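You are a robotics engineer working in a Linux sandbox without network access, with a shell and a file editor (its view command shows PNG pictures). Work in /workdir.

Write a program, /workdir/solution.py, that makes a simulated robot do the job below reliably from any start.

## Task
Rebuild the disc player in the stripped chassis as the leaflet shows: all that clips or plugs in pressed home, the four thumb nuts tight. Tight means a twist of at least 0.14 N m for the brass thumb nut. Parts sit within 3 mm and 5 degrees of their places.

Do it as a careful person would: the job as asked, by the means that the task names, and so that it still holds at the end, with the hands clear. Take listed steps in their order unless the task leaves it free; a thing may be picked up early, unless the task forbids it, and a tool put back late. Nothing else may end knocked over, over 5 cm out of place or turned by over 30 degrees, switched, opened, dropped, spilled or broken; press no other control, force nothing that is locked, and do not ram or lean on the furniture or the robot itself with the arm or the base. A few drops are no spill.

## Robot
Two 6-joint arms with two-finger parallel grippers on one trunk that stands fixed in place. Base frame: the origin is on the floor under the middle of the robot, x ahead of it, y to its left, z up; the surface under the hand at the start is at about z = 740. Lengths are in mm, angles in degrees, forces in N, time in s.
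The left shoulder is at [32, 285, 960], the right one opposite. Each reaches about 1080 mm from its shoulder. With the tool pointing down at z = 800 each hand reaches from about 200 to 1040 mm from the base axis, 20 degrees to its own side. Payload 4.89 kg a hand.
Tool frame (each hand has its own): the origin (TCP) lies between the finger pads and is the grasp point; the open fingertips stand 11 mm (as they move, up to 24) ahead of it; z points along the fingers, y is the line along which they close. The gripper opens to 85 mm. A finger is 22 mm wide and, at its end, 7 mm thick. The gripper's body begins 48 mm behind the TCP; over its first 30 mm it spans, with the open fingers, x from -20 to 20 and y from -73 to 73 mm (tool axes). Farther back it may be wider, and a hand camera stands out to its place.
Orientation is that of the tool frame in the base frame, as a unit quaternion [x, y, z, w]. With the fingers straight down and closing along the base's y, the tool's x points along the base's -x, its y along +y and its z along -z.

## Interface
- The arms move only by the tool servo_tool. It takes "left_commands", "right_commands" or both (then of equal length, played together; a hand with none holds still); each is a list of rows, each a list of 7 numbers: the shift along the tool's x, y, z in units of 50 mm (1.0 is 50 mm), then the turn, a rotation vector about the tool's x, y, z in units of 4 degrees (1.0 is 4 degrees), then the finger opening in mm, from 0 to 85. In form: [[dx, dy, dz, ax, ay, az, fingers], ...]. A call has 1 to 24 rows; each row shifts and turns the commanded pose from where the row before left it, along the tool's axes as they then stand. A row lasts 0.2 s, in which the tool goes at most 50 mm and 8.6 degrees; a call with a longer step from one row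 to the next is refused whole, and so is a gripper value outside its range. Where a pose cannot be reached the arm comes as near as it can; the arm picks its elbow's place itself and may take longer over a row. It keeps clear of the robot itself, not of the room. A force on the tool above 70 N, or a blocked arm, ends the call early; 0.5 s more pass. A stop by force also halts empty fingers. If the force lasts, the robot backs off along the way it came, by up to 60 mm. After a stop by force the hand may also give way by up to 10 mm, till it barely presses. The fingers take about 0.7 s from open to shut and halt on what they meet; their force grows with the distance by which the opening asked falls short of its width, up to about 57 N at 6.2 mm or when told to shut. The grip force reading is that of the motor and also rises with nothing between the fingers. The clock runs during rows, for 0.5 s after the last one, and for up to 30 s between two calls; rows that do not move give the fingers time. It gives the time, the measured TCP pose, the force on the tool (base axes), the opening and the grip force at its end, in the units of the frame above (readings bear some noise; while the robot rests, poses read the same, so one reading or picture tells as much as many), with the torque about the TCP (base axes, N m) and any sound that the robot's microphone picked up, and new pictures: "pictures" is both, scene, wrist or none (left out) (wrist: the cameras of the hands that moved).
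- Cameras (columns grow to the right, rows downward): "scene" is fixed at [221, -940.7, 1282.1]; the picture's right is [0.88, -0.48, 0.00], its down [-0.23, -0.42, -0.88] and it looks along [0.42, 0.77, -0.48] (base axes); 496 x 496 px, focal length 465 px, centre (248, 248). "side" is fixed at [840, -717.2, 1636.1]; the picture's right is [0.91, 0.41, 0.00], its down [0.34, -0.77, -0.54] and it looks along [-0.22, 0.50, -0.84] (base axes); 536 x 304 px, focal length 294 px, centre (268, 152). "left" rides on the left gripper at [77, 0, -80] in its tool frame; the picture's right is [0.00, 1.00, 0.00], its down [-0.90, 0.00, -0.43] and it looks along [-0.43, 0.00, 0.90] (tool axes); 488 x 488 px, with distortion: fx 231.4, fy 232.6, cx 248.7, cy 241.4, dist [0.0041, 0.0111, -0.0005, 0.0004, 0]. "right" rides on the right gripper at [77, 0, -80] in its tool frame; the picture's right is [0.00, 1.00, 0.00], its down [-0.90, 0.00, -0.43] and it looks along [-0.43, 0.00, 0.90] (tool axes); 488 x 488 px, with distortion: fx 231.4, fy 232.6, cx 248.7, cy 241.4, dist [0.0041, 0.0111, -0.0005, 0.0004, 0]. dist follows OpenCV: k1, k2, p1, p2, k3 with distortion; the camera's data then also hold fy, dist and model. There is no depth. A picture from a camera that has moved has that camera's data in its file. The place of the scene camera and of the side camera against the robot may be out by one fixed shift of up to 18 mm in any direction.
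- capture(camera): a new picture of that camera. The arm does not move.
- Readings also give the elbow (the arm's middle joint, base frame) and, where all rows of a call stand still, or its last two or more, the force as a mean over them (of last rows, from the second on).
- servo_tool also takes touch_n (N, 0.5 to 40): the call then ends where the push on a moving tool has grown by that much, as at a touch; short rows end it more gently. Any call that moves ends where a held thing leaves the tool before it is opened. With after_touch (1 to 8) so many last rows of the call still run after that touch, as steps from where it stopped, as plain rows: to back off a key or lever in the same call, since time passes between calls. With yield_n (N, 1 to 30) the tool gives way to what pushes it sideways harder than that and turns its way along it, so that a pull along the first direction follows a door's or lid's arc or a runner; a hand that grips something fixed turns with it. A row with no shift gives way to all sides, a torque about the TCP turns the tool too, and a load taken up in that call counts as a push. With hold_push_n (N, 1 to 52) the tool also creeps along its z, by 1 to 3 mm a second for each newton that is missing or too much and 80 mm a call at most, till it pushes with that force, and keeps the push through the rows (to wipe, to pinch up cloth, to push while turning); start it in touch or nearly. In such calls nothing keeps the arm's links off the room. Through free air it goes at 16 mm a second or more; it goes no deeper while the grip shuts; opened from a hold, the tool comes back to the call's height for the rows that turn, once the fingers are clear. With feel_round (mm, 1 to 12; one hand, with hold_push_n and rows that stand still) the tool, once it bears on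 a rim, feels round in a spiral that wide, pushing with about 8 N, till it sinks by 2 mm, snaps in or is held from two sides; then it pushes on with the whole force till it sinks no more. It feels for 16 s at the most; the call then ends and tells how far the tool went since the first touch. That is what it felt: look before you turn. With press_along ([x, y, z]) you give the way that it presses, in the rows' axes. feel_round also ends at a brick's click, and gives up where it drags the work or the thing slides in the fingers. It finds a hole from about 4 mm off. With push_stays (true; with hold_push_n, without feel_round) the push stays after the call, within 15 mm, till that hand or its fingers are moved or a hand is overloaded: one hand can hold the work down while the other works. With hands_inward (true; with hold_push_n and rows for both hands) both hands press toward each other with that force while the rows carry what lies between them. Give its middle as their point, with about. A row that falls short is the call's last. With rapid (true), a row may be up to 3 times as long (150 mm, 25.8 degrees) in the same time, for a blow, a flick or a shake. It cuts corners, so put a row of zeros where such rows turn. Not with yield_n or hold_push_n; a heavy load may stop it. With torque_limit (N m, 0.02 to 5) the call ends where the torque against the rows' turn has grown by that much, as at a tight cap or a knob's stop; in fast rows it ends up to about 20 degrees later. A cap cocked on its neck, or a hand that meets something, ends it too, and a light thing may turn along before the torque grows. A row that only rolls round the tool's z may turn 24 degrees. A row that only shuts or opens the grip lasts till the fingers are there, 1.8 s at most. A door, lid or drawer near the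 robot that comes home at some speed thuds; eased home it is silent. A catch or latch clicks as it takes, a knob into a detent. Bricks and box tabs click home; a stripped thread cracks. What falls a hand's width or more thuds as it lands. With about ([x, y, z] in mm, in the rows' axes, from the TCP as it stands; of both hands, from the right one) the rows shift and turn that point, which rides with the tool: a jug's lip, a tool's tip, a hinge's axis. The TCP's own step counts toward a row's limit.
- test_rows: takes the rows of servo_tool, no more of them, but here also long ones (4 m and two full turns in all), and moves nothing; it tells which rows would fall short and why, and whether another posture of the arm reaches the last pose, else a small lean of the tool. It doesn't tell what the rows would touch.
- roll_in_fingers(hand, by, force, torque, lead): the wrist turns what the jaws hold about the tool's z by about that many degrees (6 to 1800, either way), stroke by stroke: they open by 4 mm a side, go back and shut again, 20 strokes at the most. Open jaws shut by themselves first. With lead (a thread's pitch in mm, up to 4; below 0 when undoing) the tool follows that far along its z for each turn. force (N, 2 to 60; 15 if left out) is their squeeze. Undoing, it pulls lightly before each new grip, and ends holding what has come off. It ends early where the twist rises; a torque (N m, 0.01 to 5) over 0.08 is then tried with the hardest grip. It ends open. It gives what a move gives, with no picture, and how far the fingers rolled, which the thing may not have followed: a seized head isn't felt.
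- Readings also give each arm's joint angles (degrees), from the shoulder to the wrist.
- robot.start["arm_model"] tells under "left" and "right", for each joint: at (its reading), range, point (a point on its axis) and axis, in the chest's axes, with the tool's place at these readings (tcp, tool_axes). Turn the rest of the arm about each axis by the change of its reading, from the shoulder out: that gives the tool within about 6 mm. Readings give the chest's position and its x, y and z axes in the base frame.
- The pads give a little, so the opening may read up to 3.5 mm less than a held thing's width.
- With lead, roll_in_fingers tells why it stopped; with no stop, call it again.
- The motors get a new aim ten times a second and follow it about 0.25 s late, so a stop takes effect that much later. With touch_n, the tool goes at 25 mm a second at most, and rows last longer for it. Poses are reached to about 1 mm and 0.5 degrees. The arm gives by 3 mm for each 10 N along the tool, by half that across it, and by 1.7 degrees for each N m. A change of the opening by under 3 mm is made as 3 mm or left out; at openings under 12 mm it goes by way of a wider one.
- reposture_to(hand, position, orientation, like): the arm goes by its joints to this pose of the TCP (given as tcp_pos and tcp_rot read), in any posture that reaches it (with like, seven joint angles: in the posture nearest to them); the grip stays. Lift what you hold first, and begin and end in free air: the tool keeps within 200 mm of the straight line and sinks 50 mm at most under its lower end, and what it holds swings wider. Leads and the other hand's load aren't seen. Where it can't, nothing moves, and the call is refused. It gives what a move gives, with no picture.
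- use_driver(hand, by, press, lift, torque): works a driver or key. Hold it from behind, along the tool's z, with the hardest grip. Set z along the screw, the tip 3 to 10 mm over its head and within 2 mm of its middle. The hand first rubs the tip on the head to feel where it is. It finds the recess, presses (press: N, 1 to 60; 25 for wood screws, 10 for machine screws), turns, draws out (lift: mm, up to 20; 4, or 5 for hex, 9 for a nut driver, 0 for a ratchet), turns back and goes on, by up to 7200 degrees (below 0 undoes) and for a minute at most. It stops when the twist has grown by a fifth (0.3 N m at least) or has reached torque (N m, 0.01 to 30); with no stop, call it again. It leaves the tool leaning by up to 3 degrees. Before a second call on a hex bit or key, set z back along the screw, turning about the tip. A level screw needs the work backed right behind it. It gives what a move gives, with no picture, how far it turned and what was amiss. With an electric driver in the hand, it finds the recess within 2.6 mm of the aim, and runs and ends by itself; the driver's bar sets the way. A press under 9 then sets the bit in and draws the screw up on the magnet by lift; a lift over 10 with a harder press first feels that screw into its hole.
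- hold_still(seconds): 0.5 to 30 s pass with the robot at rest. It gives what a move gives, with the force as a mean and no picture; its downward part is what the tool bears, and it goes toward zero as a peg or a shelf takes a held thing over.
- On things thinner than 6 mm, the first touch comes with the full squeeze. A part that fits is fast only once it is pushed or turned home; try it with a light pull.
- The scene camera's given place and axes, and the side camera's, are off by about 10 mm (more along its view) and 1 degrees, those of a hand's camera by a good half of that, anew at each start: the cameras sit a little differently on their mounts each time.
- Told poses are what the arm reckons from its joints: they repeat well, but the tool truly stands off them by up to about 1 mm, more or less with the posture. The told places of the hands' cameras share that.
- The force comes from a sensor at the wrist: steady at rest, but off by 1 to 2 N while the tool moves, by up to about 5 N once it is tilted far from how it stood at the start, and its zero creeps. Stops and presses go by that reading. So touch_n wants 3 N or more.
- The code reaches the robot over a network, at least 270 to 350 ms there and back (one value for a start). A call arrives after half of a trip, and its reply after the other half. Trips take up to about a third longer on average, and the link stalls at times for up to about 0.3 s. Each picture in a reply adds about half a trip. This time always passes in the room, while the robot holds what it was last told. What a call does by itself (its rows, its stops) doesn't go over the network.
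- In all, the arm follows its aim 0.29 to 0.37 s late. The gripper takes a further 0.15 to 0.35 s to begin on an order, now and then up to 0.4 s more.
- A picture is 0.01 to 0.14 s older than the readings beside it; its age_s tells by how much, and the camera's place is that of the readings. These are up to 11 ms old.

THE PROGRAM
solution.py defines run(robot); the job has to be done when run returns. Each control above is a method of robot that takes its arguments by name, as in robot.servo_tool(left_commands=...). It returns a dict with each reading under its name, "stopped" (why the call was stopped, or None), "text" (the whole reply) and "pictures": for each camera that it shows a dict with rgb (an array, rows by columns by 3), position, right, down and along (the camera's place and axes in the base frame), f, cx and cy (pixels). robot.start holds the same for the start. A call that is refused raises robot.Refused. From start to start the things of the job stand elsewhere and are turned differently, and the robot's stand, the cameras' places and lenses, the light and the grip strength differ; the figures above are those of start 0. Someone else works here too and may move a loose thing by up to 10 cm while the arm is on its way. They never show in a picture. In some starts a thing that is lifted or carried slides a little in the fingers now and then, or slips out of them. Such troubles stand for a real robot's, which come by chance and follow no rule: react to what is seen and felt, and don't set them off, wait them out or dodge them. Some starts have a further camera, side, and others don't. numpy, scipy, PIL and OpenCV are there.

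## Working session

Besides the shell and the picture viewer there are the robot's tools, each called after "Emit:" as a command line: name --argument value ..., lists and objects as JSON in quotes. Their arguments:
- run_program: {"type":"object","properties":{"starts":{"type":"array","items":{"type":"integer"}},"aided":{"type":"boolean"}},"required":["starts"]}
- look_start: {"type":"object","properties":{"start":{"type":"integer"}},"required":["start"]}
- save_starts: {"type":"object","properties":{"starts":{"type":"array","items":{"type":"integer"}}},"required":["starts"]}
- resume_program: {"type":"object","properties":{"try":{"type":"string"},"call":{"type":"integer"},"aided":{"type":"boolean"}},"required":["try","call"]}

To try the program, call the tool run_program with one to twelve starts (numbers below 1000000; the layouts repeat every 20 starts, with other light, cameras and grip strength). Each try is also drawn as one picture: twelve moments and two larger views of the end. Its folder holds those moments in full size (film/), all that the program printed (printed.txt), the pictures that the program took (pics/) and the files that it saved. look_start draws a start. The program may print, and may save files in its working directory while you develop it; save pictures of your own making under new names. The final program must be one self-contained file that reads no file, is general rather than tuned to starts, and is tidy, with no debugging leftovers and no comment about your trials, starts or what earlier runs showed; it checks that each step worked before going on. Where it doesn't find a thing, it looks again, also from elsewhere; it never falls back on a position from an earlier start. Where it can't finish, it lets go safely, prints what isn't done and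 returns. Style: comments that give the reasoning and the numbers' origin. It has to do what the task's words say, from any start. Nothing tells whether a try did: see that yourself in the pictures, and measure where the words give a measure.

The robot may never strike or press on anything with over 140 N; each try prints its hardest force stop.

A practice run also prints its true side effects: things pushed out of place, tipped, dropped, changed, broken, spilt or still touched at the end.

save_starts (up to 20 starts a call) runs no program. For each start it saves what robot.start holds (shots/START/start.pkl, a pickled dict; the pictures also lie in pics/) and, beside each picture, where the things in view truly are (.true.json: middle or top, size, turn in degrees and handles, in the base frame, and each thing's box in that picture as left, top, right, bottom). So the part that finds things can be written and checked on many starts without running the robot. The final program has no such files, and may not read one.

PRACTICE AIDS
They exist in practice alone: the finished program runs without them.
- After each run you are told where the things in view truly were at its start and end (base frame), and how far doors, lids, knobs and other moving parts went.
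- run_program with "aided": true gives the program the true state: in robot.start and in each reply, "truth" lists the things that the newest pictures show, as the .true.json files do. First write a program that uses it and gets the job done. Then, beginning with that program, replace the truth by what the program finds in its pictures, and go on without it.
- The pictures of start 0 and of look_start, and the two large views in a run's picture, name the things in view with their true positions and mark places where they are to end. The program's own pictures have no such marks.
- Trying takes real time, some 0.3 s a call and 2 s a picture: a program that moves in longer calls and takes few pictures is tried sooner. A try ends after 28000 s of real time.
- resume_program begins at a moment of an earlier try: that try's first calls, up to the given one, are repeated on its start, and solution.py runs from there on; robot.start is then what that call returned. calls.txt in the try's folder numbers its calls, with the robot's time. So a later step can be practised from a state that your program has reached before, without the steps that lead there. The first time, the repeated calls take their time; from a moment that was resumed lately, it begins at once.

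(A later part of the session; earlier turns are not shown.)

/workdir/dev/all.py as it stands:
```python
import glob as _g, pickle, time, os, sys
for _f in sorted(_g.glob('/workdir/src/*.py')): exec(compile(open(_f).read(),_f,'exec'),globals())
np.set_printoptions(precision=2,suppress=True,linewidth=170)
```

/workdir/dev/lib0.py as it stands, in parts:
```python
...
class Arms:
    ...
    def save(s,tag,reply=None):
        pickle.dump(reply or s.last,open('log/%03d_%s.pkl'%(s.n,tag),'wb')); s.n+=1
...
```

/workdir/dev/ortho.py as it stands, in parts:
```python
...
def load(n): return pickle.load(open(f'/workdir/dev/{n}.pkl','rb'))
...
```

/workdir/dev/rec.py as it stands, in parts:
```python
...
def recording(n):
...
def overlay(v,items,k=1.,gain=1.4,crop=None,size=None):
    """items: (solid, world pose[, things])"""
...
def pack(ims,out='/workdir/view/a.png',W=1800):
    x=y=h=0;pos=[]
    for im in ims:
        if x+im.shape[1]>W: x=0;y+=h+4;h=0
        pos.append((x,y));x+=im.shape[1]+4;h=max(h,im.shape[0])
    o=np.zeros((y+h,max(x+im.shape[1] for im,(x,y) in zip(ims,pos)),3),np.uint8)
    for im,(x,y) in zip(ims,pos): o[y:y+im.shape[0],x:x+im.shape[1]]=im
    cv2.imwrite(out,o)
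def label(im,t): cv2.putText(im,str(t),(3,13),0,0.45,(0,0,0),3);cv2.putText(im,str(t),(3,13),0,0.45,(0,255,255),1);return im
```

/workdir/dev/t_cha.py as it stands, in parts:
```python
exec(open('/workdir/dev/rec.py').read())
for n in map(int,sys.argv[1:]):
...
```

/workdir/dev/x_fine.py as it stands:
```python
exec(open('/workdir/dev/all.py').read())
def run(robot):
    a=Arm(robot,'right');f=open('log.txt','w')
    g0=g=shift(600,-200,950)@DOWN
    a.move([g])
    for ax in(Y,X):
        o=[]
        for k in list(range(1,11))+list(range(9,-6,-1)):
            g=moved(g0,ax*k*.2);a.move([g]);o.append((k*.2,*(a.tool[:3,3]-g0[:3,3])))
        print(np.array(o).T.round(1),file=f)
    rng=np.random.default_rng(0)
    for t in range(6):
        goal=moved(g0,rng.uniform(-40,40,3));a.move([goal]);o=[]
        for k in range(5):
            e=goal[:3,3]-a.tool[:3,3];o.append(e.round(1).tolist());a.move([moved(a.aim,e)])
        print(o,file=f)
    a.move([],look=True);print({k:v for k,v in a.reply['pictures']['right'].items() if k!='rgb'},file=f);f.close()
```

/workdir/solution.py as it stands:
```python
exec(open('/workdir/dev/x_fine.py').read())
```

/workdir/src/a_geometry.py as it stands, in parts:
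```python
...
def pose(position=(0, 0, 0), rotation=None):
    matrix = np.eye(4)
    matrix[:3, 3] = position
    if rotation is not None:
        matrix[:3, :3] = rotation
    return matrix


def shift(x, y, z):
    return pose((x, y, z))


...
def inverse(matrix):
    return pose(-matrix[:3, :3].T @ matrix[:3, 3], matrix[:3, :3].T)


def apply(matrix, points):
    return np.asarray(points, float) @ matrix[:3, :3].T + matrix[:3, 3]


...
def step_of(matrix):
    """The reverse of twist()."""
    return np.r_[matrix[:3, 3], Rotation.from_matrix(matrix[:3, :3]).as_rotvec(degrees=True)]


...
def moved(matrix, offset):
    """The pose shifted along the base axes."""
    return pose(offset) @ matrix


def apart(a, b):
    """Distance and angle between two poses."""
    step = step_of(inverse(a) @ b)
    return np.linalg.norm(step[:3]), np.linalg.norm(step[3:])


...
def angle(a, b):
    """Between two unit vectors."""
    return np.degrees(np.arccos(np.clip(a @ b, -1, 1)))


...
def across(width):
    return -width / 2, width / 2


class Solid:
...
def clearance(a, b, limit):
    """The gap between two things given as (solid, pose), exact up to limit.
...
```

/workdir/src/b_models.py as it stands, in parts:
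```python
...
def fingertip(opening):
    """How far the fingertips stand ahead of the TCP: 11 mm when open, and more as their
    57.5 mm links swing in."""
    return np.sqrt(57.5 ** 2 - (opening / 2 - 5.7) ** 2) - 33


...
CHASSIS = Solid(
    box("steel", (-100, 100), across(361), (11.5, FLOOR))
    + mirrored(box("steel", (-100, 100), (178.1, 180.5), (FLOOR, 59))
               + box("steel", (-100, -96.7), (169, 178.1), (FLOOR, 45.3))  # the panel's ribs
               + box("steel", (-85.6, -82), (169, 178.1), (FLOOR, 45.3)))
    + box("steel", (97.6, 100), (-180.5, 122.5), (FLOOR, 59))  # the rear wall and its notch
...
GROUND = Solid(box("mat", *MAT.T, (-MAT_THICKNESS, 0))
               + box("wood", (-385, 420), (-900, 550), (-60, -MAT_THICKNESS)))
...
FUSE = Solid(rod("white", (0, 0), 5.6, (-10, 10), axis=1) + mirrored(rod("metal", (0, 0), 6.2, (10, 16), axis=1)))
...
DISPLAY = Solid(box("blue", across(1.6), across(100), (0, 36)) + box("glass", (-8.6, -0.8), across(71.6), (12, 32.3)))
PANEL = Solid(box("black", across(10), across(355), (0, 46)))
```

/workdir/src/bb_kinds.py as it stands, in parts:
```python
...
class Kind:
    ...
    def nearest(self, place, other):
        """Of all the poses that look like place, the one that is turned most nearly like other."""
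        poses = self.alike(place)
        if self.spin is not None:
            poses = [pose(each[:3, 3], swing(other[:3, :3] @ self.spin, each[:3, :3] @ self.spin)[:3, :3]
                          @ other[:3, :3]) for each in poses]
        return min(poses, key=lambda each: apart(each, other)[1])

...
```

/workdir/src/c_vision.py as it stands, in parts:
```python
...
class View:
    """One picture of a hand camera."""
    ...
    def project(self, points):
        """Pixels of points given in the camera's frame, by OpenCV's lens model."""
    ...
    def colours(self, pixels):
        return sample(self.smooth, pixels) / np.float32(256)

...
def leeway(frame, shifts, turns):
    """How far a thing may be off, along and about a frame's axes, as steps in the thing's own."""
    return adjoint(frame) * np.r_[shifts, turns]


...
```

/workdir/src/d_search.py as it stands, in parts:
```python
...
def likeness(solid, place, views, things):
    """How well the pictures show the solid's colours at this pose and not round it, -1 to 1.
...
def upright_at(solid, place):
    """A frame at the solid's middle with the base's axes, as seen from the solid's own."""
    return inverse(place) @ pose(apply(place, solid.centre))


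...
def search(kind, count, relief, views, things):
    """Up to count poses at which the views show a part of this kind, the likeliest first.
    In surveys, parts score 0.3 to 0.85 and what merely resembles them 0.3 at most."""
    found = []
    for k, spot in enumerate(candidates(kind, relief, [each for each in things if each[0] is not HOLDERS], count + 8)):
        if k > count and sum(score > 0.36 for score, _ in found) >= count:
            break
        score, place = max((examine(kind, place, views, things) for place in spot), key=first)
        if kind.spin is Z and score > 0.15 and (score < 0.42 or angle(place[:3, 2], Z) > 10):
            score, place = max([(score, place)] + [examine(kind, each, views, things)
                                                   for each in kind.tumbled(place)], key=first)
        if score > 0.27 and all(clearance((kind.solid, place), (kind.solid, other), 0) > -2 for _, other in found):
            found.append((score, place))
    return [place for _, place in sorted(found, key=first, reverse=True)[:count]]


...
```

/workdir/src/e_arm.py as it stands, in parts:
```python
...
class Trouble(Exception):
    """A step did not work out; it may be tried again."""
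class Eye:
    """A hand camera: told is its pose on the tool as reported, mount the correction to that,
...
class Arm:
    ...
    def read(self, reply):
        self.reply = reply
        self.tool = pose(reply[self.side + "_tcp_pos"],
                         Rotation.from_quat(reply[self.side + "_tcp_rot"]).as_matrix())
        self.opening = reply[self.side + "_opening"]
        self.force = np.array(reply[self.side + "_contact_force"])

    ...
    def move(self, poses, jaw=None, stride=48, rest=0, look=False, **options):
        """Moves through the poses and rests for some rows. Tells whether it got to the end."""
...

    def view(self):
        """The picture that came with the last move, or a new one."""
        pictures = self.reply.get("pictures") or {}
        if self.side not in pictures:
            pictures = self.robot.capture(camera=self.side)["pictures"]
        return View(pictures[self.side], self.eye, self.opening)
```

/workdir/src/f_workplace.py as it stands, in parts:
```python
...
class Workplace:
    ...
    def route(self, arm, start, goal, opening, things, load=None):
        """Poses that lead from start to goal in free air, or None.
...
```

```bash
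cd /workdir && ls runs/011_start0; tail -3 runs/011_start0/calls.txt | cut -c1-200; for s in 11 16 9 0; do grep -v '^  [0-9]' runs/011_start$s/log.txt | tr '\n' ';' | sed "s/  */ /g; s/'//g; s/False//g"; echo; done; sed -n 1,6p runs/011_start0/log.txt
```

```text
calls.txt
ck28.pkl
film
film.png
log.txt
pics
printed.txt
solution.py
26 81.0 s servo_tool
27 83.2 s servo_tool
28 85.4 s servo_tool
 decoder board ([-30.2,-262.1,13.7], tilt, 0) ; mains board ([106.5,290.4,13.5], tilt, 0) ; switch ([124.7,391.3,14.4], tilt, 0) ; fuse ([198.4,400.3,3.6], tilt, 2) ; tuner ([89.5,-312.0,17.9], tilt, 1) ; cooler ([39.9,-356.0,10.9], tilt, 0) ; damper ([-55.6,398.5,6.1], tilt, 2) ; damper ([-48.5,433.5,6.1], tilt, 1) ; damper ([16.5,449.2,1.3], tilt, 36) ; damper ([16.5,449.2,1.2], tilt, 36) ; drive ([-72.7,288.3,15.6], tilt, 0) ; thumb nut ([-48.0,-341.2,6.5], tilt, 2) ; thumb nut ([-109.0,-401.2,5.8], tilt, 1) ; thumb nut ([16.0,-412.2,6.0], tilt, 0) ; thumb nut ([110.0,-258.2,6.6], tilt, 2) ; clamp bridge ([162.8,-240.1,7.1], tilt, 1) ; display ([212.3,-428.4,3.1], tilt, 83) ; front panel ([144.2,41.4,26.0], tilt, 2) ;CHECKPOINT 28 surveyed real 146 cpu 43;maxrss 268;
 decoder board ([-31.0,-262.2,13.2], tilt, 0) ; mains board ([108.6,289.8,12.9], tilt, 0) ; switch ([184.3,396.6,14.8], tilt, 0) ; fuse ([219.7,215.7,-1.9], tilt, 21) ; tuner ([109.4,-254.1,5.6], tilt, 92) ; cooler ([89.0,-367.4,10.3], tilt, 1) ; damper ([-164.0,271.2,-3.2], tilt, 0) ; damper ([-184.0,380.2,-2.7], tilt, 1) ; damper ([18.8,433.0,5.8], tilt, 2) ; damper ([109.6,392.0,5.9], tilt, 1) ; drive ([-28.6,285.0,15.1], tilt, 0) ; thumb nut ([27.0,-384.4,5.3], tilt, 2) ; thumb nut ([-170.0,-393.5,-2.5], tilt, 2) ; thumb nut ([28.4,-336.1,5.5], tilt, 2) ; thumb nut ([-124.2,-394.1,-0.0], tilt, 41) ; clamp bridge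 ([186.3,-331.8,6.7], tilt, 1) ; display ([148.0,-372.4,18.7], tilt, 1) ; front panel  ;CHECKPOINT 28 surveyed real 159 cpu 56;maxrss 274;
 decoder board ([-30.8,-262.4,13.4], tilt, 0) ; mains board ([107.8,289.3,13.4], tilt, 0) ; switch ([92.8,408.3,14.7], tilt, 1) ; fuse ([195.1,300.5,2.5], tilt, 2) ; tuner ([88.7,-312.4,17.9], tilt, 0) ; cooler ([86.3,-238.6,10.6], tilt, 1) ; damper ([-102.2,396.8,6.2], tilt, 2) ; damper ([-46.2,449.1,-2.0], tilt, 2) ; damper ([198.2,246.8,5.7], tilt, 2) ; damper ([185.0,451.3,-1.2], tilt, 99) ; drive ([-29.1,284.5,15.7], tilt, 0) ; thumb nut ([2.5,-382.3,6.1], tilt, 3) ; thumb nut ([63.6,-403.4,5.8], tilt, 2) ; thumb nut ([62.4,-355.4,6.1], tilt, 1) ; thumb nut ([-72.4,-421.5,6.4], tilt, 3) ; clamp bridge ([162.0,-240.6,7.2], tilt, 1) ; display ([208.4,-383.6,3.1], tilt, 84) ; front panel ([158.0,39.2,23.2], tilt, 2) ;CHECKPOINT 28 surveyed real 147 cpu 44;maxrss 267;
 decoder board ([-30.6,-262.0,13.9], tilt, 0) ; mains board ([107.9,289.3,13.9], tilt, 0) ; switch ([124.7,412.7,14.7], tilt, 1) ; fuse ([231.6,370.5,-3.6], tilt, 1) ; tuner ([77.4,-363.3,6.1], tilt, 90) ; cooler ([91.4,-249.2,10.9], tilt, 0) ; damper ([-269.0,357.9,-1.8], tilt, 2) ; damper ([-278.1,397.9,-2.0], tilt, 1) ; damper ([-278.1,397.9,-2.0], tilt, 1) ; damper ([184.1,259.3,5.8], tilt, 4) ; drive ([-60.1,286.4,15.8], tilt, 0) ; thumb nut ([31.4,-401.9,6.5], tilt, 3) ; thumb nut ([-62.5,-334.9,6.7], tilt, 1) ; thumb nut ([107.6,-329.2,6.7], tilt, 2) ; thumb nut ([-154.0,-420.5,-1.4], tilt, 3) ; clamp bridge ([206.3,-310.3,7.1], tilt, 8) ; display ([216.0,-430.0,3.3], tilt, 97) ; front panel ([156.9,38.6,24.6], tilt, 3) ;CHECKPOINT 28 surveyed real 147 cpu 47;maxrss 269;
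  1 t2 r 5r j85  @ [-249.9,-330.1,252.1] F [0.4,-0.2,0.7] M [0.02,0.07,0.01] o 85.2 0.1 
  2 t4 l 4r j85  @ [-60.5,59.5,292.2] F [0.5,0.6,0.2] M [-0.11,0.09,-0.01] o 85.2 0.1 
  3 t9 l 7r j60  @ [-12.5,17.0,120.1] F [0.4,0.9,0.4] M [-0.12,0.08,0.02] o 60.4 0.0 
  4 t13 l 12r j25  @ [-2.3,83.6,120.3] F [-0.4,-0.5,-0.2] M [0.06,-0.07,0.02] o 25.2 0.0 
  5 t19 l 22r j85  @ [22.5,44.5,120.2] F [-0.1,-0.2,0.2] M [0.01,-0.01,0.01] o 84.8 0.1 
  6 t22 l 12r j85  @ [-46.8,117.3,138.1] F [-0.1,-0.8,-0.8] M [0.12,-0.03,0.02] o 84.8 0.1 
```

```bash
cd /workdir && cat > dev/t_pan.py <<'E'
exec(open('/workdir/dev/rec.py').read())
ims=[]
for n in(21,36,39):
  D,E,V=recording(n);F=D['frame']
  y,z=np.meshgrid(np.arange(190,-190,-.25),np.arange(56,-6,-.25))
  P=apply(F@shift(157,40,0),np.dstack([np.full_like(y,-5),y,z]))
  for v in(V['left'][2],V['right'][2],V['left'][4]):
    im=v.colours(v.project(apply(inverse(v.camera),P)));im=np.ascontiguousarray((255*(im/255)**.5).astype(np.uint8)[...,::-1])
    for k in range(-180,181,20): cv2.line(im,(int((190-k)*4),0),(int((190-k)*4),8),(0,255,0));cv2.putText(im,str(k),(int((190-k)*4)-10,20),0,.35,(0,255,0))
    for k in range(0,50,10): cv2.line(im,(0,int((56-k)*4)),(14,int((56-k)*4)),(0,255,0))
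    ims.append(im)
pack(ims[:2]+ims[3:7],W=1530)
E
python dev/t_pan.py
```

```text
(no output)
```

View /workdir/view/a.png

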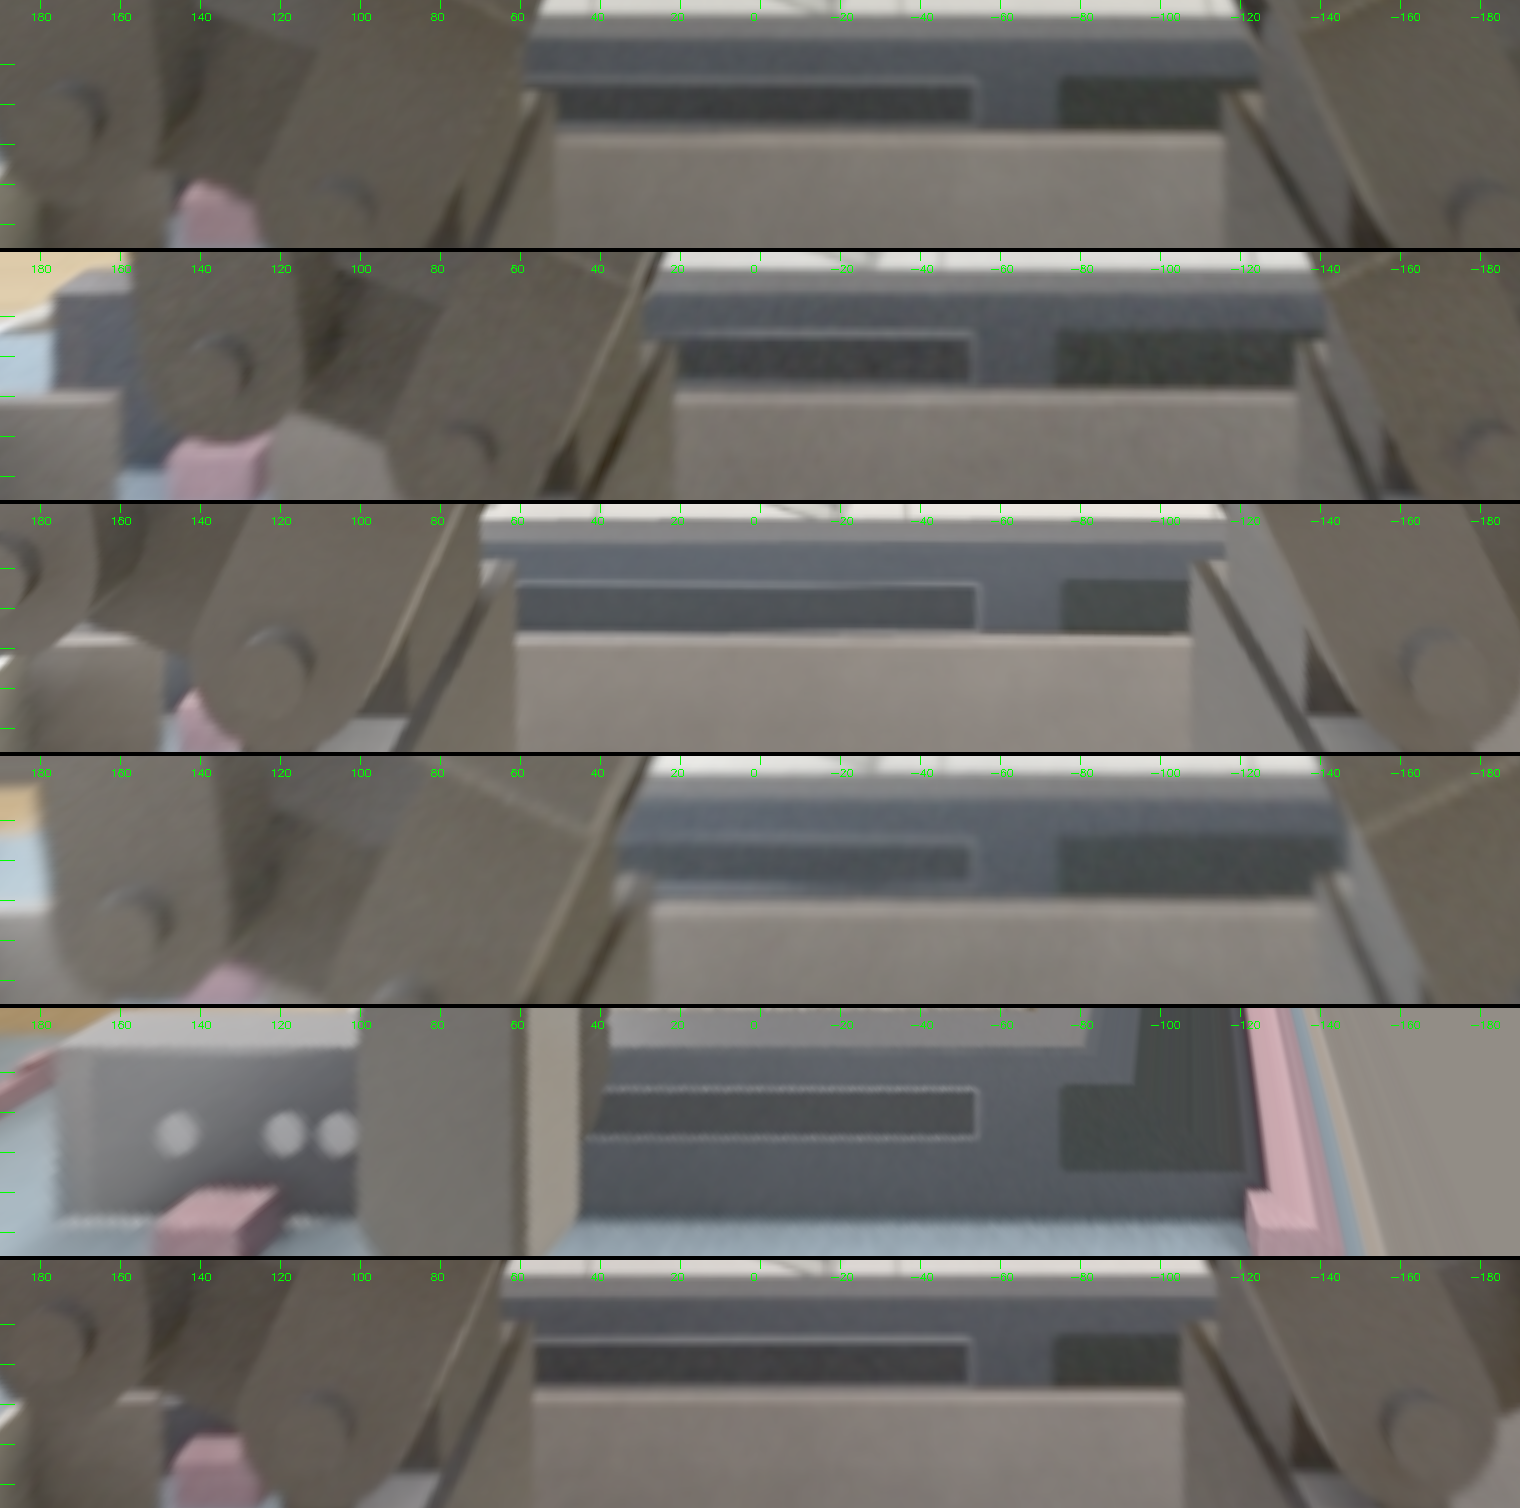

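```bash
cd /workdir && python - <<'E'
s=open('/workdir/src/b_models.py').read()
s=s[:s.index("PANEL = ")]+'''PANEL = Solid(
    box("black", across(10), across(355), (0, 46))
    + box("slot", (-5.02, -4.5), (-53.6, 69.6), (24.4, 35.6)) + box("slot", (-5.02, -4.5), (-157, -75), (15.3, 37))
    + sum((rod("button", (y, 24.3), 10.5, (-5.02, -4.5), axis=0) for y in (93, 106, 119, 146)), []))
'''
open('/workdir/src/b_models.py','w').write(s)
s=open('/workdir/src/d_search.py').read()
s=s.replace("all(clearance((kind.solid, place), (kind.solid, other), 0) > -2 for _, other in found)","all(kind.apart(place, other)[0] > 10 for _, other in found)")
open('/workdir/src/d_search.py','w').write(s)
s=open('/workdir/src/g_looking.py').read()
s=s.replace("stations = [(x, 270) for x in (-240, -100, 40, 180)] + [(x, 400) for x in (180, 40, -100, -240)]","stations = [(-240, 270), (-100, 270), (40, 270), (110, 120 + 40 * arm.sign), (180, 270),\n                    (180, 400), (40, 400), (-100, 400), (-240, 400)]")
open('/workdir/src/g_looking.py','w').write(s)
E
cat > src/h_handling.py <<'E'
# ---------------------------------------------------------------------------------------------
# Taking parts up
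# ---------------------------------------------------------------------------------------------

@dataclass(eq=False)
class Plan:
    cost: float
    arm: Arm
    grip: Grip
    start: np.ndarray  # the part's pose, as the twin or spin that the grip is meant for
    opening: float  # of the fingers as they come down
    goal: np.ndarray  # where the part is let go


def back(tool, distance):
    return tool @ shift(0, 0, -distance)


class Handling(Looking):
    def strain(self, arm, tool):
        """A cost for the arm's posture: a turned wrist, a stretched elbow, a reach across."""
        joints = arm.joints(tool)
        if joints is None or arm.joints(back(tool, 45)) is None:
            return np.inf
        across_middle = -arm.sign * apply(inverse(self.room.frame), tool[:3, 3])[1]
        return ((joints[5] / 130) ** 2 + (max(0, 45 - joints[2]) / 25) ** 2
                + max(0, across_middle - 60) / 60 + (angle(tool[:3, 2], -Z) / 50) ** 2)

    def room_to_open(self, arm, tool, width, things, slacks):
        """The best opening for fingers that come to or leave this pose, and a cost for how
        tight it is there; each slack is a gap between a pad and the part."""
        ground = [each for each in things if each[0] is GROUND]
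        others = [each for each in things if each[0] is not GROUND]
        best = np.inf, None
        if self.room.gap(arm, tool, width, ground, limit=1) < 0.3:
            return best
        for slack in slacks:
            opening, gap = min(width + 2 * slack, 85), 4
            for distance in (0, 12, 30):
                gap = self.room.gap(arm, back(tool, distance), opening, others, limit=gap) if gap > 0 else gap
            if gap > 0 and self.room.gap(arm, tool, opening, ground, limit=1) >= 0.3:
                best = min(best, (2 / (gap + 0.5) + 2 / slack - 0.7, opening))
            if gap >= 4:
                break
        return best

    def plan(self, part, goals, choice, arms=None, shunned=()):
        """The cheapest way to take a part up with one of these grips and let it go at one of
        the goals, given as (cost, pose); None if there is none."""
        kind, things, best = part.kind, self.room.things(but=[part]), None
        starts = kind.spun(part.place, 15) if kind.spin is not None else [part.place]
        ways = []
        for arm, grip in itertools.product(arms or self.arms.values(), choice):
            ends = sorted(((cost + self.strain(arm, goal @ grip.tool), k) for k, (cost, goal) in enumerate(goals)))
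            for start in starts if ends[0][0] < np.inf else ():
                tool = start @ grip.tool
                if tool[2, 2] < -0.3:
                    cost = grip.cost + self.strain(arm, tool) + sum(2 * (apart(tool, each)[1] < 10) for each in shunned)
                    ways.append((cost + ends[0][0], cost, arm, grip, start, ends))
        leaving = {}
        for bound, cost, arm, grip, start, ends in sorted(ways, key=first):
            if bound >= (best.cost if best else np.inf):
                break
            tight, opening = self.room_to_open(arm, start @ grip.tool, grip.width, things, (6, 4, 2.5))
            for end, k in ends:
                if cost + tight + end >= (best.cost if best else np.inf):
                    break
                if (arm, grip, k) not in leaving:
                    leaving[arm, grip, k] = self.room_to_open(arm, goals[k][1] @ grip.tool, grip.width, things, (2,))[0]
                total = cost + tight + end + leaving[arm, grip, k]
                if total < (best.cost if best else np.inf):
                    best = Plan(total, arm, grip, start, opening, goals[k][1])
        return best

    def close_look(self, part, plan):
        """Fits the part to two close views, taken with the hand turned as for the grip: the
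        arm's own errors are then the same in the pictures as in the grip."""
        arm, kind, tool = plan.arm, part.kind, plan.start @ plan.grip.tool
        things, views = self.room.things(), []
        for options in ([(-60, 0, -55), (0, 55, -50), (0, -55, -50), (-30, 0, -70), (0, 0, -80)],
                        [(0, 0, -30), (0, 0, -40)]):
            for offset in options:
                spot = tool @ shift(*offset)
                if self.room.gap(arm, spot, 85, things) > 5 and self.room.route(arm, arm.aim, spot, 85, things):
                    self.travel(arm, spot, 85, look=True)
                    views.append(arm.view())
                    break
        if not views:
            raise Trouble("no place to look from")
        others, lean = self.room.things(but=[part])[1:], min(4, 150 / kind.solid.extent)
        place = part.place
        for reach in (12, 5):
            place, worth = fit(kind.solid, place, views, leeway(upright_at(kind.solid, place), (1.5, 1.5, 1), [lean] * 3), others, reach)
        if worth + 0.3 * likeness(kind.solid, place, views, others) < 0.25:
            raise Trouble("not where it was")
        part.place = place

    def take(self, part, plan):
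        """Comes down on the part, shuts the fingers and lifts it. Returns its pose in the tool."""
        arm, grip = plan.arm, plan.grip
        tool = plan.start @ grip.tool
        arm.move([back(tool, 25)], plan.opening, rest=2)
        if not arm.move([tool], stride=5, touch_n=6):
            arm.move([back(tool, 30)])
            raise Trouble("the fingers met something")
        arm.settle(tool)
        hold = inverse(arm.tool) @ plan.start
        arm.move([], max(grip.width - 8, 0), rest=3)
        if not -4.5 < arm.opening - grip.width < 1.5:
            arm.move([], plan.opening, rest=1)
            arm.move([back(tool, 30)])
            raise Trouble("the fingers did not close on it as they should")
        # The pads draw the part to the middle between them.
        hold = shift(0, -(hold @ grip.tool)[1, 3], 0) @ hold
        part.place = None
        arm.move([moved(arm.aim, 20 * Z)], stride=8)
        return hold

    def see_held(self, arm, kind, hold, view):
        """The held part's pose in the tool, corrected by a picture."""
        place, middle = view.tool @ hold, apply(hold, kind.solid.centre)
        freedom = leeway(inverse(hold) @ shift(0, 0, fingertip(arm.opening) - 5), (0.8, 0.2, 0.3), (0.2, 1, 0.7))
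        place, worth = fit(kind.solid, place, [view], freedom, (), 8)
        return inverse(view.tool) @ place, worth

    def see_carrier(self, solid, place, view, things):
        """The pose of the chassis or of a board in it, as this view has it."""
        freedom = leeway(LEVEL, (0.7, 0.7, 0.3), (0.02, 0.02, 0.15))
        return fit(solid, place, [view], freedom, things, 6)
E
python - <<'E'
s=open('/workdir/src/e_arm.py').read()
s=s.replace('''    def view(self):''','''    def settle(self, goal, within=0.45, tries=5):
        """Nudges the tool toward a pose. The joints move in steps worth about 1 mm, so a small
        nudge does nothing or too much, and it may take a few."""
        for _ in range(tries):
            miss = goal[:3, 3] - self.tool[:3, 3]
            if np.linalg.norm(miss) < within:
                break
            self.move([moved(self.aim, 0.6 * miss)])

    def view(self):''')
open('/workdir/src/e_arm.py','w').write(s)
E
cat > dev/x_1.py <<'E'
exec(open('/workdir/dev/harness.py').read())
def seat_of(job,k):
    name,on,at=STEPS[k];F=job.room.frame
    base=F if on=='chassis' else F@shift(*[s[2] for s in STEPS if s[0]==on][0])
    return (CHASSIS if on=='chassis' else KINDS[on].solid),base,shift(*at)
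def upto_hover(job,k):
    part=job.room.parts[k];K=part.kind;S,base,at=seat_of(job,k)
    goals=[(0,g) for g in K.spun(base@at,30) if K.solid is not FUSE or g[2,2]>.99]
    t=time.time();plan=job.plan(part,goals,K.grips);log('plan',K.name,plan and (plan.cost,plan.arm.side,plan.opening),time.time()-t)
    job.close_look(part,plan);plan=job.plan(part,goals,K.grips,[plan.arm]);arm=plan.arm
    hold=job.take(part,plan);goal=plan.goal
    job.travel(arm,moved(goal,Z*(K.entry+5))@inverse(hold),load=(K.solid,hold),look=True)
    v=arm.view();hold,w=job.see_held(arm,K,hold,v)
    b2,w2=job.see_carrier(S,base,v,[(K.solid,v.tool@hold)]+[t for t in job.room.things()[1:] if t[0] is not S])
    goal=b2@inverse(base)@goal
    tool=K.nearest(goal,arm.tool@hold)@inverse(hold)
    arm.move([moved(tool,Z*(K.entry+2))]);arm.settle(moved(tool,Z*(K.entry+2)))
    return part,arm,hold,tool,goal
def rel(arm,tool): log('     off seat',r1(arm.tool[:3,3]-tool[:3,3]),r1(step_of(arm.tool@inverse(tool))[3:]))
def run(robot):
    job=load(Handling,robot,'/workdir/runs/011_start11/ck28.pkl');SHOW[0]=1
    for k in(0,1):
        save(job,k)
        part,arm,hold,tool,goal=upto_hover(job,k);rel(arm,tool)
        arm.move([moved(arm.aim,-Z*(part.kind.entry+5))],stride=2,touch_n=5);rel(arm,tool)
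        for f in(10,20,35,50):
            arm.move([],rest=6,hold_push_n=f);rel(arm,tool)
        arm.aim=arm.tool
        arm.move([],arm.opening+8,rest=2);arm.move([back(arm.aim,40)],look=True);part.place=goal;part.home=True
        fit(part.kind.solid,goal,[arm.view()],leeway(LEVEL,(1,1,2),(1,1,1)))
    save(job,'end')
E
echo "exec(open('/workdir/dev/x_1.py').read())" > solution.py
cat > dev/fits.py <<'E'
# python dev/fits.py RUN_DIR n n n ... : overlays of logged fits
exec(open('/workdir/dev/rec.py').read())
d='/workdir/runs/'+sys.argv[1];ims=[];size=int(os.environ.get('S',440))
for n in sys.argv[2:]:
    name,p0,p,fr,things,vs=pickle.load(open(f'{d}/fit{n}.pkl','rb'))
    for s in vs:
        v=View.__new__(View);vars(v).update(s);e=Eye(None);vars(e).update(s['eye']);v.eye=e;v.rgb=cv2.imdecode(s['rgb'],1);v.smooth=v.rgb.astype(np.uint16)*256
        ims.append(label(overlay(v,[(globals()[name],p,[(globals()[a],b) for a,b in things if a])],crop=int(os.environ.get('C',20)),size=size),f'{n} {name}'))
pack(ims)
E
```

```text
(no output)
```

Emit:
resume_program --try "011_start11" --call 28

```text
start 11: the program ran to its end; ended at 179 s after 43 calls; force stops 0; side effects: none; picture: runs/012_start11/film.png
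truly, at the start (base frame, mm): stripped player chassis middle [677.0, 75.0, 777.0], turned -90.0 degrees; mains switch block middle [802.0, 466.0, 762.0], turned -142.0 degrees; blue rubber damper middle [622.0, 473.0, 754.0], turned -70.0 degrees; blue rubber damper middle [629.0, 508.0, 754.0], turned -104.0 degrees; blue rubber damper middle [694.0, 524.0, 749.0], turned 161.0 degrees; blue rubber damper middle [802.0, 527.0, 747.0], turned -1.0 degrees; black disc drive middle [605.0, 363.0, 764.0], turned 104.0 degrees; blue display board middle [889.0, -353.0, 752.0], turned 50.0 degrees; black front panel middle [834.0, 115.0, 771.0], turned -90.0 degrees; brown mains board middle [784.0, 365.0, 762.0], turned 0.0 degrees; green decoder board middle [650.0, -187.0, 762.0], turned -90.0 degrees; white ceramic fuse middle [876.0, 475.0, 751.0], turned 44.0 degrees; finned cooler middle [717.0, -281.0, 758.0], turned -6.0 degrees; tuner module middle [766.0, -237.0, 766.0], turned -90.0 degrees; brass thumb nut middle [629.0, -266.0, 754.0], turned -15.0 degrees; brass thumb nut middle [568.0, -326.0, 754.0], turned -150.0 degrees
truly, at the end (base frame, mm): stripped player chassis middle [677.0, 75.0, 777.0], turned -90.0 degrees; mains switch block middle [802.0, 466.0, 762.0], turned -142.0 degrees; blue rubber damper middle [622.0, 473.0, 754.0], turned -70.0 degrees; blue rubber damper middle [629.0, 508.0, 754.0], turned -104.0 degrees; blue rubber damper middle [694.0, 524.0, 749.0], turned 161.0 degrees; blue rubber damper middle [802.0, 527.0, 747.0], turned -1.0 degrees; black disc drive middle [605.0, 363.0, 764.0], turned 104.0 degrees; blue display board middle [889.0, -353.0, 752.0], turned 50.0 degrees; black front panel middle [834.0, 115.0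, 771.0], turned -90.0 degrees; brown mains board middle [685.0, 213.0, 785.0], turned -90.0 degrees; green decoder board middle [692.0, -53.0, 785.0], turned -90.0 degrees; white ceramic fuse middle [876.0, 475.0, 751.0], turned 44.0 degrees; finned cooler middle [717.0, -281.0, 758.0], turned -6.0 degrees; tuner module middle [767.0, -237.0, 766.0], turned -90.0 degrees; brass thumb nut middle [629.0, -266.0, 754.0], turned -15.0 degrees; brass thumb nut middle [568.0, -326.0, 754.0], turned -150.0 degrees
```

```bash
cd /workdir && d=$(ls -d runs/* | tail -1); echo $d; cat $d/log.txt
```

```text
runs/012_start11
CHECKPOINT 28 0 real 47 cpu 0
plan decoder board (np.float64(0.8254351593575107), 'right', 32) 0.164107084274292
  29 t92 r 10r j85  @ [28.3,-246.1,91.1] F [-0.5,-0.1,1.3] M [-0.01,-0.06,0.01] o 85.1 0.0 
  30 t94 r 3r j85  @ [-29.2,-261.6,66.0] F [0.2,0.1,1.4] M [-0.03,0.01,0.0] o 85.1 0.0 
    fit#1 DECODER 2 v d [0.42,0.02,-0.23] [-0.2,0.0,0.0] w 0.49
    fit#2 DECODER 2 v d [0.0,-0.0,-0.01] [0.0,-0.0,0.0] w 0.49
  31 t97 r 3r j32  @ [-29.6,-261.5,60.4] F [-0.2,0.1,1.0] M [-0.05,-0.02,0.02] o 31.9 0.1 
  32 t99 r 5r j32 {'touch_n': 6} @ [-29.7,-261.6,36.2] F [-0.3,-0.1,1.5] M [0.02,-0.04,0.01] o 31.9 0.0 
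  33 t100 r 1r j32  @ [-29.8,-261.6,36.2] F [-0.1,-0.3,1.4] M [0.04,-0.01,0.01] o 31.9 0.1 
  34 t102 r 1r j32  @ [-28.7,-261.8,36.4] F [0.0,0.1,1.2] M [-0.03,-0.02,0.02] o 31.9 0.1 
  35 t103 r 1r j32  @ [-29.4,-262.3,35.7] F [-0.3,-0.1,0.9] M [0.01,-0.06,0.02] o 31.9 0.0 
  36 t104 r 1r j32  @ [-29.5,-262.2,35.6] F [-0.3,0.2,1.0] M [-0.04,-0.06,0.03] o 31.9 0.0 
  37 t106 r 1r j32  @ [-29.5,-262.2,35.6] F [-0.3,0.2,0.7] M [-0.04,-0.05,0.02] o 31.9 0.1 
  38 t108 r 3r j12  @ [-29.5,-262.1,36.6] F [-0.2,0.1,0.7] M [0.0,-0.08,0.0] o 19.6 49.8 
  39 t109 r 3r j12  @ [-29.8,-262.1,56.0] F [-0.1,0.0,-0.3] M [-0.02,0.01,-0.01] o 19.6 49.9 
  40 t112 r 10r j12  @ [12.6,-127.1,69.6] F [-0.4,0.1,0.1] M [-0.02,-0.06,0.02] o 19.6 49.8 
    fit#3 DECODER 1 v d [0.35,0.06,-0.5] [-0.1,0.0,-0.1] w 0.41
    fit#4 CHASSIS 1 v d [0.18,0.13,-0.04] [0.0,-0.0,0.0] w 0.52
  41 t114 r 1r j12  @ [12.7,-127.1,67.7] F [-0.3,-0.5,0.2] M [0.07,-0.02,0.03] o 19.6 49.8 
  42 t116 r 1r j12  @ [12.5,-127.8,67.4] F [-0.1,-0.1,0.4] M [0.02,0.0,0.01] o 19.6 50.1 
     off seat [0.4,0.1,8.5] [-0.1,0.2,0.1]
  43 t118 r 6r j12 {'touch_n': 5} @ [12.6,-127.6,60.9] F [-0.5,0.3,2.1] M [-0.07,-0.12,0.02] o 19.6 49.8 stopped in row 6 (right hand): the force on the tool changed by as much as was asked; the commanded pose now lies on the row's line, as far along as the tool got
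     off seat [0.5,0.3,2.0] [-0.1,0.2,0.1]
  44 t120 r 6r j12 {'hold_push_n': 10} @ [12.9,-127.7,60.8] F [-1.9,-0.8,9.4] M [-0.07,-0.05,0.02] o 19.6 50.1 
     off seat [0.8,0.2,1.9] [-0.1,0.2,0.1]
  45 t122 r 6r j12 {'hold_push_n': 20} @ [12.9,-127.6,60.7] F [-2.8,-2.6,19.7] M [-0.11,0.04,0.02] o 19.6 49.7 
     off seat [0.8,0.3,1.8] [-0.1,0.1,0.1]
  46 t124 r 6r j12 {'hold_push_n': 35} @ [12.5,-128.1,59.7] F [-8.9,-4.5,34.6] M [-0.09,0.19,-0.06] o 19.6 50.0 heard: snap
     off seat [0.4,-0.2,0.8] [-0.2,-0.1,-0.0]
  47 t127 r 6r j12 {'hold_push_n': 50} @ [14.0,-127.5,52.6] F [-7.1,-4.6,43.9] M [-0.2,0.07,-0.03] o 19.6 50.1 
     off seat [1.9,0.4,-6.3] [-0.0,-0.5,-0.1]
  48 t129 r 2r j28  @ [14.0,-127.5,52.7] F [-0.8,-0.1,0.9] M [0.0,-0.1,0.02] o 27.7 0.0 
  49 t131 r 1r j28  @ [12.6,-128.0,70.1] F [-0.4,0.4,0.6] M [-0.09,-0.04,0.0] o 27.7 0.1 
    fit#5 DECODER 1 v d [0.44,0.18,0.6] [-0.2,0.2,0.2] w 0.38
CHECKPOINT 49 1 real 103 cpu 1
plan mains board (np.float64(1.2361050122542618), 'left', 38.2) 0.04230070114135742
  50 t135 r 15r j28  @ [-275.7,-405.7,232.2] F [-0.1,0.0,1.4] M [-0.01,0.0,0.02] o 27.7 0.0 
  51 t139 l 15r j85  @ [106.6,354.5,90.3] F [-0.1,0.4,0.2] M [-0.08,-0.02,0.02] o 84.8 0.1 
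  52 t141 l 3r j85  @ [106.8,294.2,65.3] F [0.2,0.9,-0.2] M [-0.14,0.01,-0.01] o 84.8 0.0 
    fit#6 MAINS 2 v d [0.53,0.36,0.18] [-0.0,0.2,0.0] w 0.61
    fit#7 MAINS 2 v d [0.01,-0.0,0.0] [-0.0,0.0,-0.0] w 0.61
  53 t143 l 3r j38  @ [107.5,295.0,60.4] F [0.3,0.4,-0.1] M [-0.07,0.03,0.01] o 38.1 0.0 
  54 t145 l 5r j38 {'touch_n': 6} @ [107.6,294.9,35.4] F [0.7,-0.1,0.4] M [0.0,0.09,0.0] o 38.1 0.1 
  55 t146 l 1r j38  @ [107.7,294.9,35.5] F [0.5,-0.2,0.5] M [0.02,0.05,0.0] o 38.1 0.0 
  56 t148 l 1r j38  @ [106.3,294.2,35.6] F [0.4,0.3,0.0] M [-0.06,0.05,0.0] o 38.1 0.1 
  57 t149 l 1r j38  @ [106.2,294.5,34.3] F [0.1,0.3,-0.1] M [-0.06,0.0,0.01] o 38.1 0.2 
  58 t150 l 1r j38  @ [107.7,294.7,35.4] F [0.0,0.4,-0.2] M [-0.09,0.0,0.02] o 38.1 0.1 
  59 t152 l 1r j38  @ [107.7,294.7,35.4] F [0.0,0.2,-0.1] M [-0.05,-0.02,0.03] o 38.1 0.0 
  60 t154 l 3r j18  @ [107.6,294.7,35.5] F [-0.8,0.4,1.9] M [-0.27,0.15,-0.01] o 26.3 48.8 
  61 t156 l 3r j18  @ [107.5,294.6,55.0] F [-0.1,0.3,-1.9] M [-0.05,-0.02,-0.01] o 26.3 48.7 
  62 t161 l 17r j18  @ [12.3,138.2,69.6] F [0.2,0.6,-0.8] M [-0.08,0.02,0.02] o 26.3 49.5 
    fit#8 MAINS 1 v d [0.14,-0.11,0.15] [-0.1,-0.3,-0.0] w 0.56
    fit#9 CHASSIS 1 v d [0.06,0.59,-0.17] [0.0,0.0,0.1] w 0.58
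  63 t162 l 1r j18  @ [12.9,139.0,66.2] F [0.4,0.1,-0.2] M [-0.04,0.04,0.02] o 26.3 49.1 
  64 t164 l 1r j18  @ [11.6,138.7,66.0] F [0.3,-0.3,-0.7] M [0.05,0.03,0.02] o 26.3 49.4 
     off seat [-0.3,-0.1,8.5] [-0.0,0.1,0.0]
  65 t166 l 6r j18 {'touch_n': 5} @ [12.3,138.5,59.8] F [0.9,0.2,1.1] M [-0.05,0.01,0.01] o 26.3 49.1 stopped in row 6 (left hand): the force on the tool changed by as much as was asked; the commanded pose now lies on the row's line, as far along as the tool got
     off seat [0.4,-0.3,2.3] [-0.0,-0.1,0.0]
  66 t168 l 6r j18 {'hold_push_n': 10} @ [12.7,138.5,59.6] F [0.8,-0.4,8.9] M [-0.01,0.02,0.01] o 26.3 48.4 
     off seat [0.8,-0.3,2.1] [-0.0,-0.3,0.0]
  67 t170 l 6r j18 {'hold_push_n': 20} @ [12.8,138.7,59.5] F [-1.6,0.5,19.2] M [-0.04,0.13,0.03] o 26.3 49.2 
     off seat [0.9,-0.1,2.0] [-0.0,-0.3,0.0]
  68 t172 l 6r j18 {'hold_push_n': 35} @ [13.0,138.6,59.4] F [-6.0,1.3,32.9] M [-0.02,0.27,-0.03] o 26.3 49.6 
     off seat [1.1,-0.2,1.9] [-0.0,-0.3,-0.1]
  69 t175 l 6r j18 {'hold_push_n': 50} @ [12.5,138.5,58.5] F [-10.6,2.4,50.5] M [0.04,0.43,-0.02] o 26.3 49.1 heard: snap
     off seat [0.6,-0.3,1.0] [0.1,-0.4,-0.1]
  70 t177 l 2r j34  @ [12.6,138.5,58.5] F [0.6,0.7,0.4] M [-0.11,0.07,0.02] o 34.4 0.2 
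  71 t179 l 1r j34  @ [11.6,138.9,75.5] F [0.1,0.0,-0.4] M [-0.02,-0.01,-0.01] o 34.7 0.0 
    fit#10 MAINS 1 v d [0.43,-0.26,0.82] [-0.1,-0.3,-0.1] w 0.52
CHECKPOINT 71 end real 165 cpu 2
```

```bash
cd /workdir
python - <<'E'
s=open('/workdir/dev/harness.py').read()
s=s.replace("[:400])\n","[:400].replace('the force on the tool changed by as much as was asked; the commanded pose now lies on the row\\'s line, as far along as the tool got','TOUCH'))\n")
s=s.replace("            if h:\n","            if h and (VERBOSE[0] or r['stopped'] or 'heard' in r['text'] or len(k)>2 or name!='servo_tool' or 'reach' in r['text'] or abs(k[h+'_commands'][-1][6]-s.jaw)>1):\n                s.jaw=k[h+'_commands'][-1][6] if name=='servo_tool' else -9\n").replace("s.truth={}","s.truth={};s.jaw=0").replace("LOG=open","VERBOSE=[0];LOG=open")
open('/workdir/dev/harness.py','w').write(s)
s=open('/workdir/dev/x_1.py').read()
s=s[:s.index("def run")]
open('/workdir/dev/x_1.py','w').write(s)
E
cat > dev/x_2.py <<'E'
exec(open('/workdir/dev/x_1.py').read())
def run(robot):
    job=load(Handling,robot,'/workdir/runs/012_start11/ck71.pkl');SHOW[0]=1;log([k for k in robot.start if not k.startswith(('left','right'))])
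    job.room.parts[17].place=job.room.frame@shift(157,40,0)
    for k in(2,4,5,3):
        save(job,k)
        part,arm,hold,tool,goal=upto_hover(job,k);rel(arm,tool)
        arm.move([moved(arm.aim,-Z*(part.kind.entry+5))],stride=2,touch_n=5);rel(arm,tool)
        for f in(10,20,35,48) if k!=3 else (8,):
            arm.move([],rest=6,hold_push_n=f);rel(arm,tool)
            if 'heard' in arm.reply['text']: log([k for k in arm.reply if not k.startswith(('left','right'))]);break
        arm.aim=arm.tool
        arm.move([],arm.opening+5,rest=2);arm.move([back(arm.aim,30)],look=True);part.place=goal;part.home=True
        fit(part.kind.solid,goal,[arm.view()],leeway(LEVEL,(1,1,2),(1,1,1)))
    save(job,'end')
E
echo "exec(open('/workdir/dev/x_2.py').read())" > solution.py
```

```text
(no output)
```

Emit:
resume_program --try "012_start11" --call 71

```text
start 11: the program crashed; ended at 190 s after 5 calls; force stops 0; side effects: none; picture: runs/013_start11/film.png
truly, at the start (base frame, mm): stripped player chassis middle [677.0, 75.0, 777.0], turned -90.0 degrees; mains switch block middle [802.0, 466.0, 762.0], turned -142.0 degrees; blue rubber damper middle [622.0, 473.0, 754.0], turned -70.0 degrees; blue rubber damper middle [629.0, 508.0, 754.0], turned -104.0 degrees; blue rubber damper middle [694.0, 524.0, 749.0], turned 161.0 degrees; blue rubber damper middle [802.0, 527.0, 747.0], turned -1.0 degrees; black disc drive middle [605.0, 363.0, 764.0], turned 104.0 degrees; blue display board middle [889.0, -353.0, 752.0], turned 50.0 degrees; black front panel middle [834.0, 115.0, 771.0], turned -90.0 degrees; brown mains board middle [784.0, 365.0, 762.0], turned 0.0 degrees; green decoder board middle [650.0, -187.0, 762.0],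 turned -90.0 degrees; white ceramic fuse middle [876.0, 475.0, 751.0], turned 44.0 degrees; finned cooler middle [717.0, -281.0, 758.0], turned -6.0 degrees; tuner module middle [766.0, -237.0, 766.0], turned -90.0 degrees; brass thumb nut middle [629.0, -266.0, 754.0], turned -15.0 degrees; brass thumb nut middle [568.0, -326.0, 754.0], turned -150.0 degrees
truly, at the end (base frame, mm): stripped player chassis middle [677.0, 75.0, 777.0], turned -90.0 degrees; mains switch block middle [802.0, 466.0, 762.0], turned -142.0 degrees; blue rubber damper middle [622.0, 473.0, 754.0], turned -70.0 degrees; blue rubber damper middle [629.0, 508.0, 754.0], turned -104.0 degrees; blue rubber damper middle [694.0, 524.0, 749.0], turned 161.0 degrees; blue rubber damper middle [802.0, 527.0, 747.0], turned -1.0 degrees; black disc drive middle [605.0, 363.0, 764.0], turned 104.0 degrees; blue display board middle [890.0, -353.0, 752.0], turned 50.0 degrees; black front panel middle [834.0, 115.0, 771.0], turned -90.0 degrees; brown mains board middle [685.0, 213.0, 785.0], turned -90.0 degrees; green decoder board middle [692.0, -53.0, 785.0], turned -90.0 degrees; white ceramic fuse middle [876.0, 475.0, 751.0], turned 44.0 degrees; finned cooler middle [717.0, -281.0, 758.0], turned -6.0 degrees; tuner module middle [767.0, -237.0, 766.0], turned -90.0 degrees; brass thumb nut middle [629.0, -266.0, 754.0], turned -15.0 degrees; brass thumb nut middle [568.0, -326.0, 754.0], turned -150.0 degrees
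Traceback (most recent call last):
  File "<string>", line 7, in run
  File "<string>", line 11, in upto_hover
  File "/workdir/src/h_handling.py", line 105, in take
    raise Trouble("the fingers met something")
<run_path>.Trouble: the fingers met something
```

```bash
cd /workdir && d=$(ls -d runs/* | tail -1); echo $d; cat $d/log.txt
```

```text
runs/013_start11
['stopped', 'text', 't', 'chest position', 'chest axes', 'pictures', 'arm_model']
CHECKPOINT 71 2 real 110 cpu 0
plan switch (np.float64(1.0849968615374173), 'left', 35.6) 0.030283689498901367
  72 t183 l 15r j85  @ [153.7,353.3,64.1] F [0.3,0.3,-0.3] M [-0.05,0.04,0.01] o 85.1 0.1 
    fit#1 SWITCH 2 v d [0.28,-0.08,0.12] [0.1,0.1,0.3] w 0.55
    fit#2 SWITCH 2 v d [-0.0,0.0,0.0] [-0.0,-0.0,-0.0] w 0.55
  74 t187 l 3r j36  @ [116.4,400.4,34.2] F [0.2,0.1,0.3] M [-0.03,0.03,0.02] o 35.3 0.0 
  75 t189 l 5r j36 {'touch_n': 6} @ [116.7,400.3,23.8] F [0.6,0.9,1.2] M [-0.07,-0.02,0.0] o 35.6 0.3 stopped in row 4 (left hand): TOUCH
```

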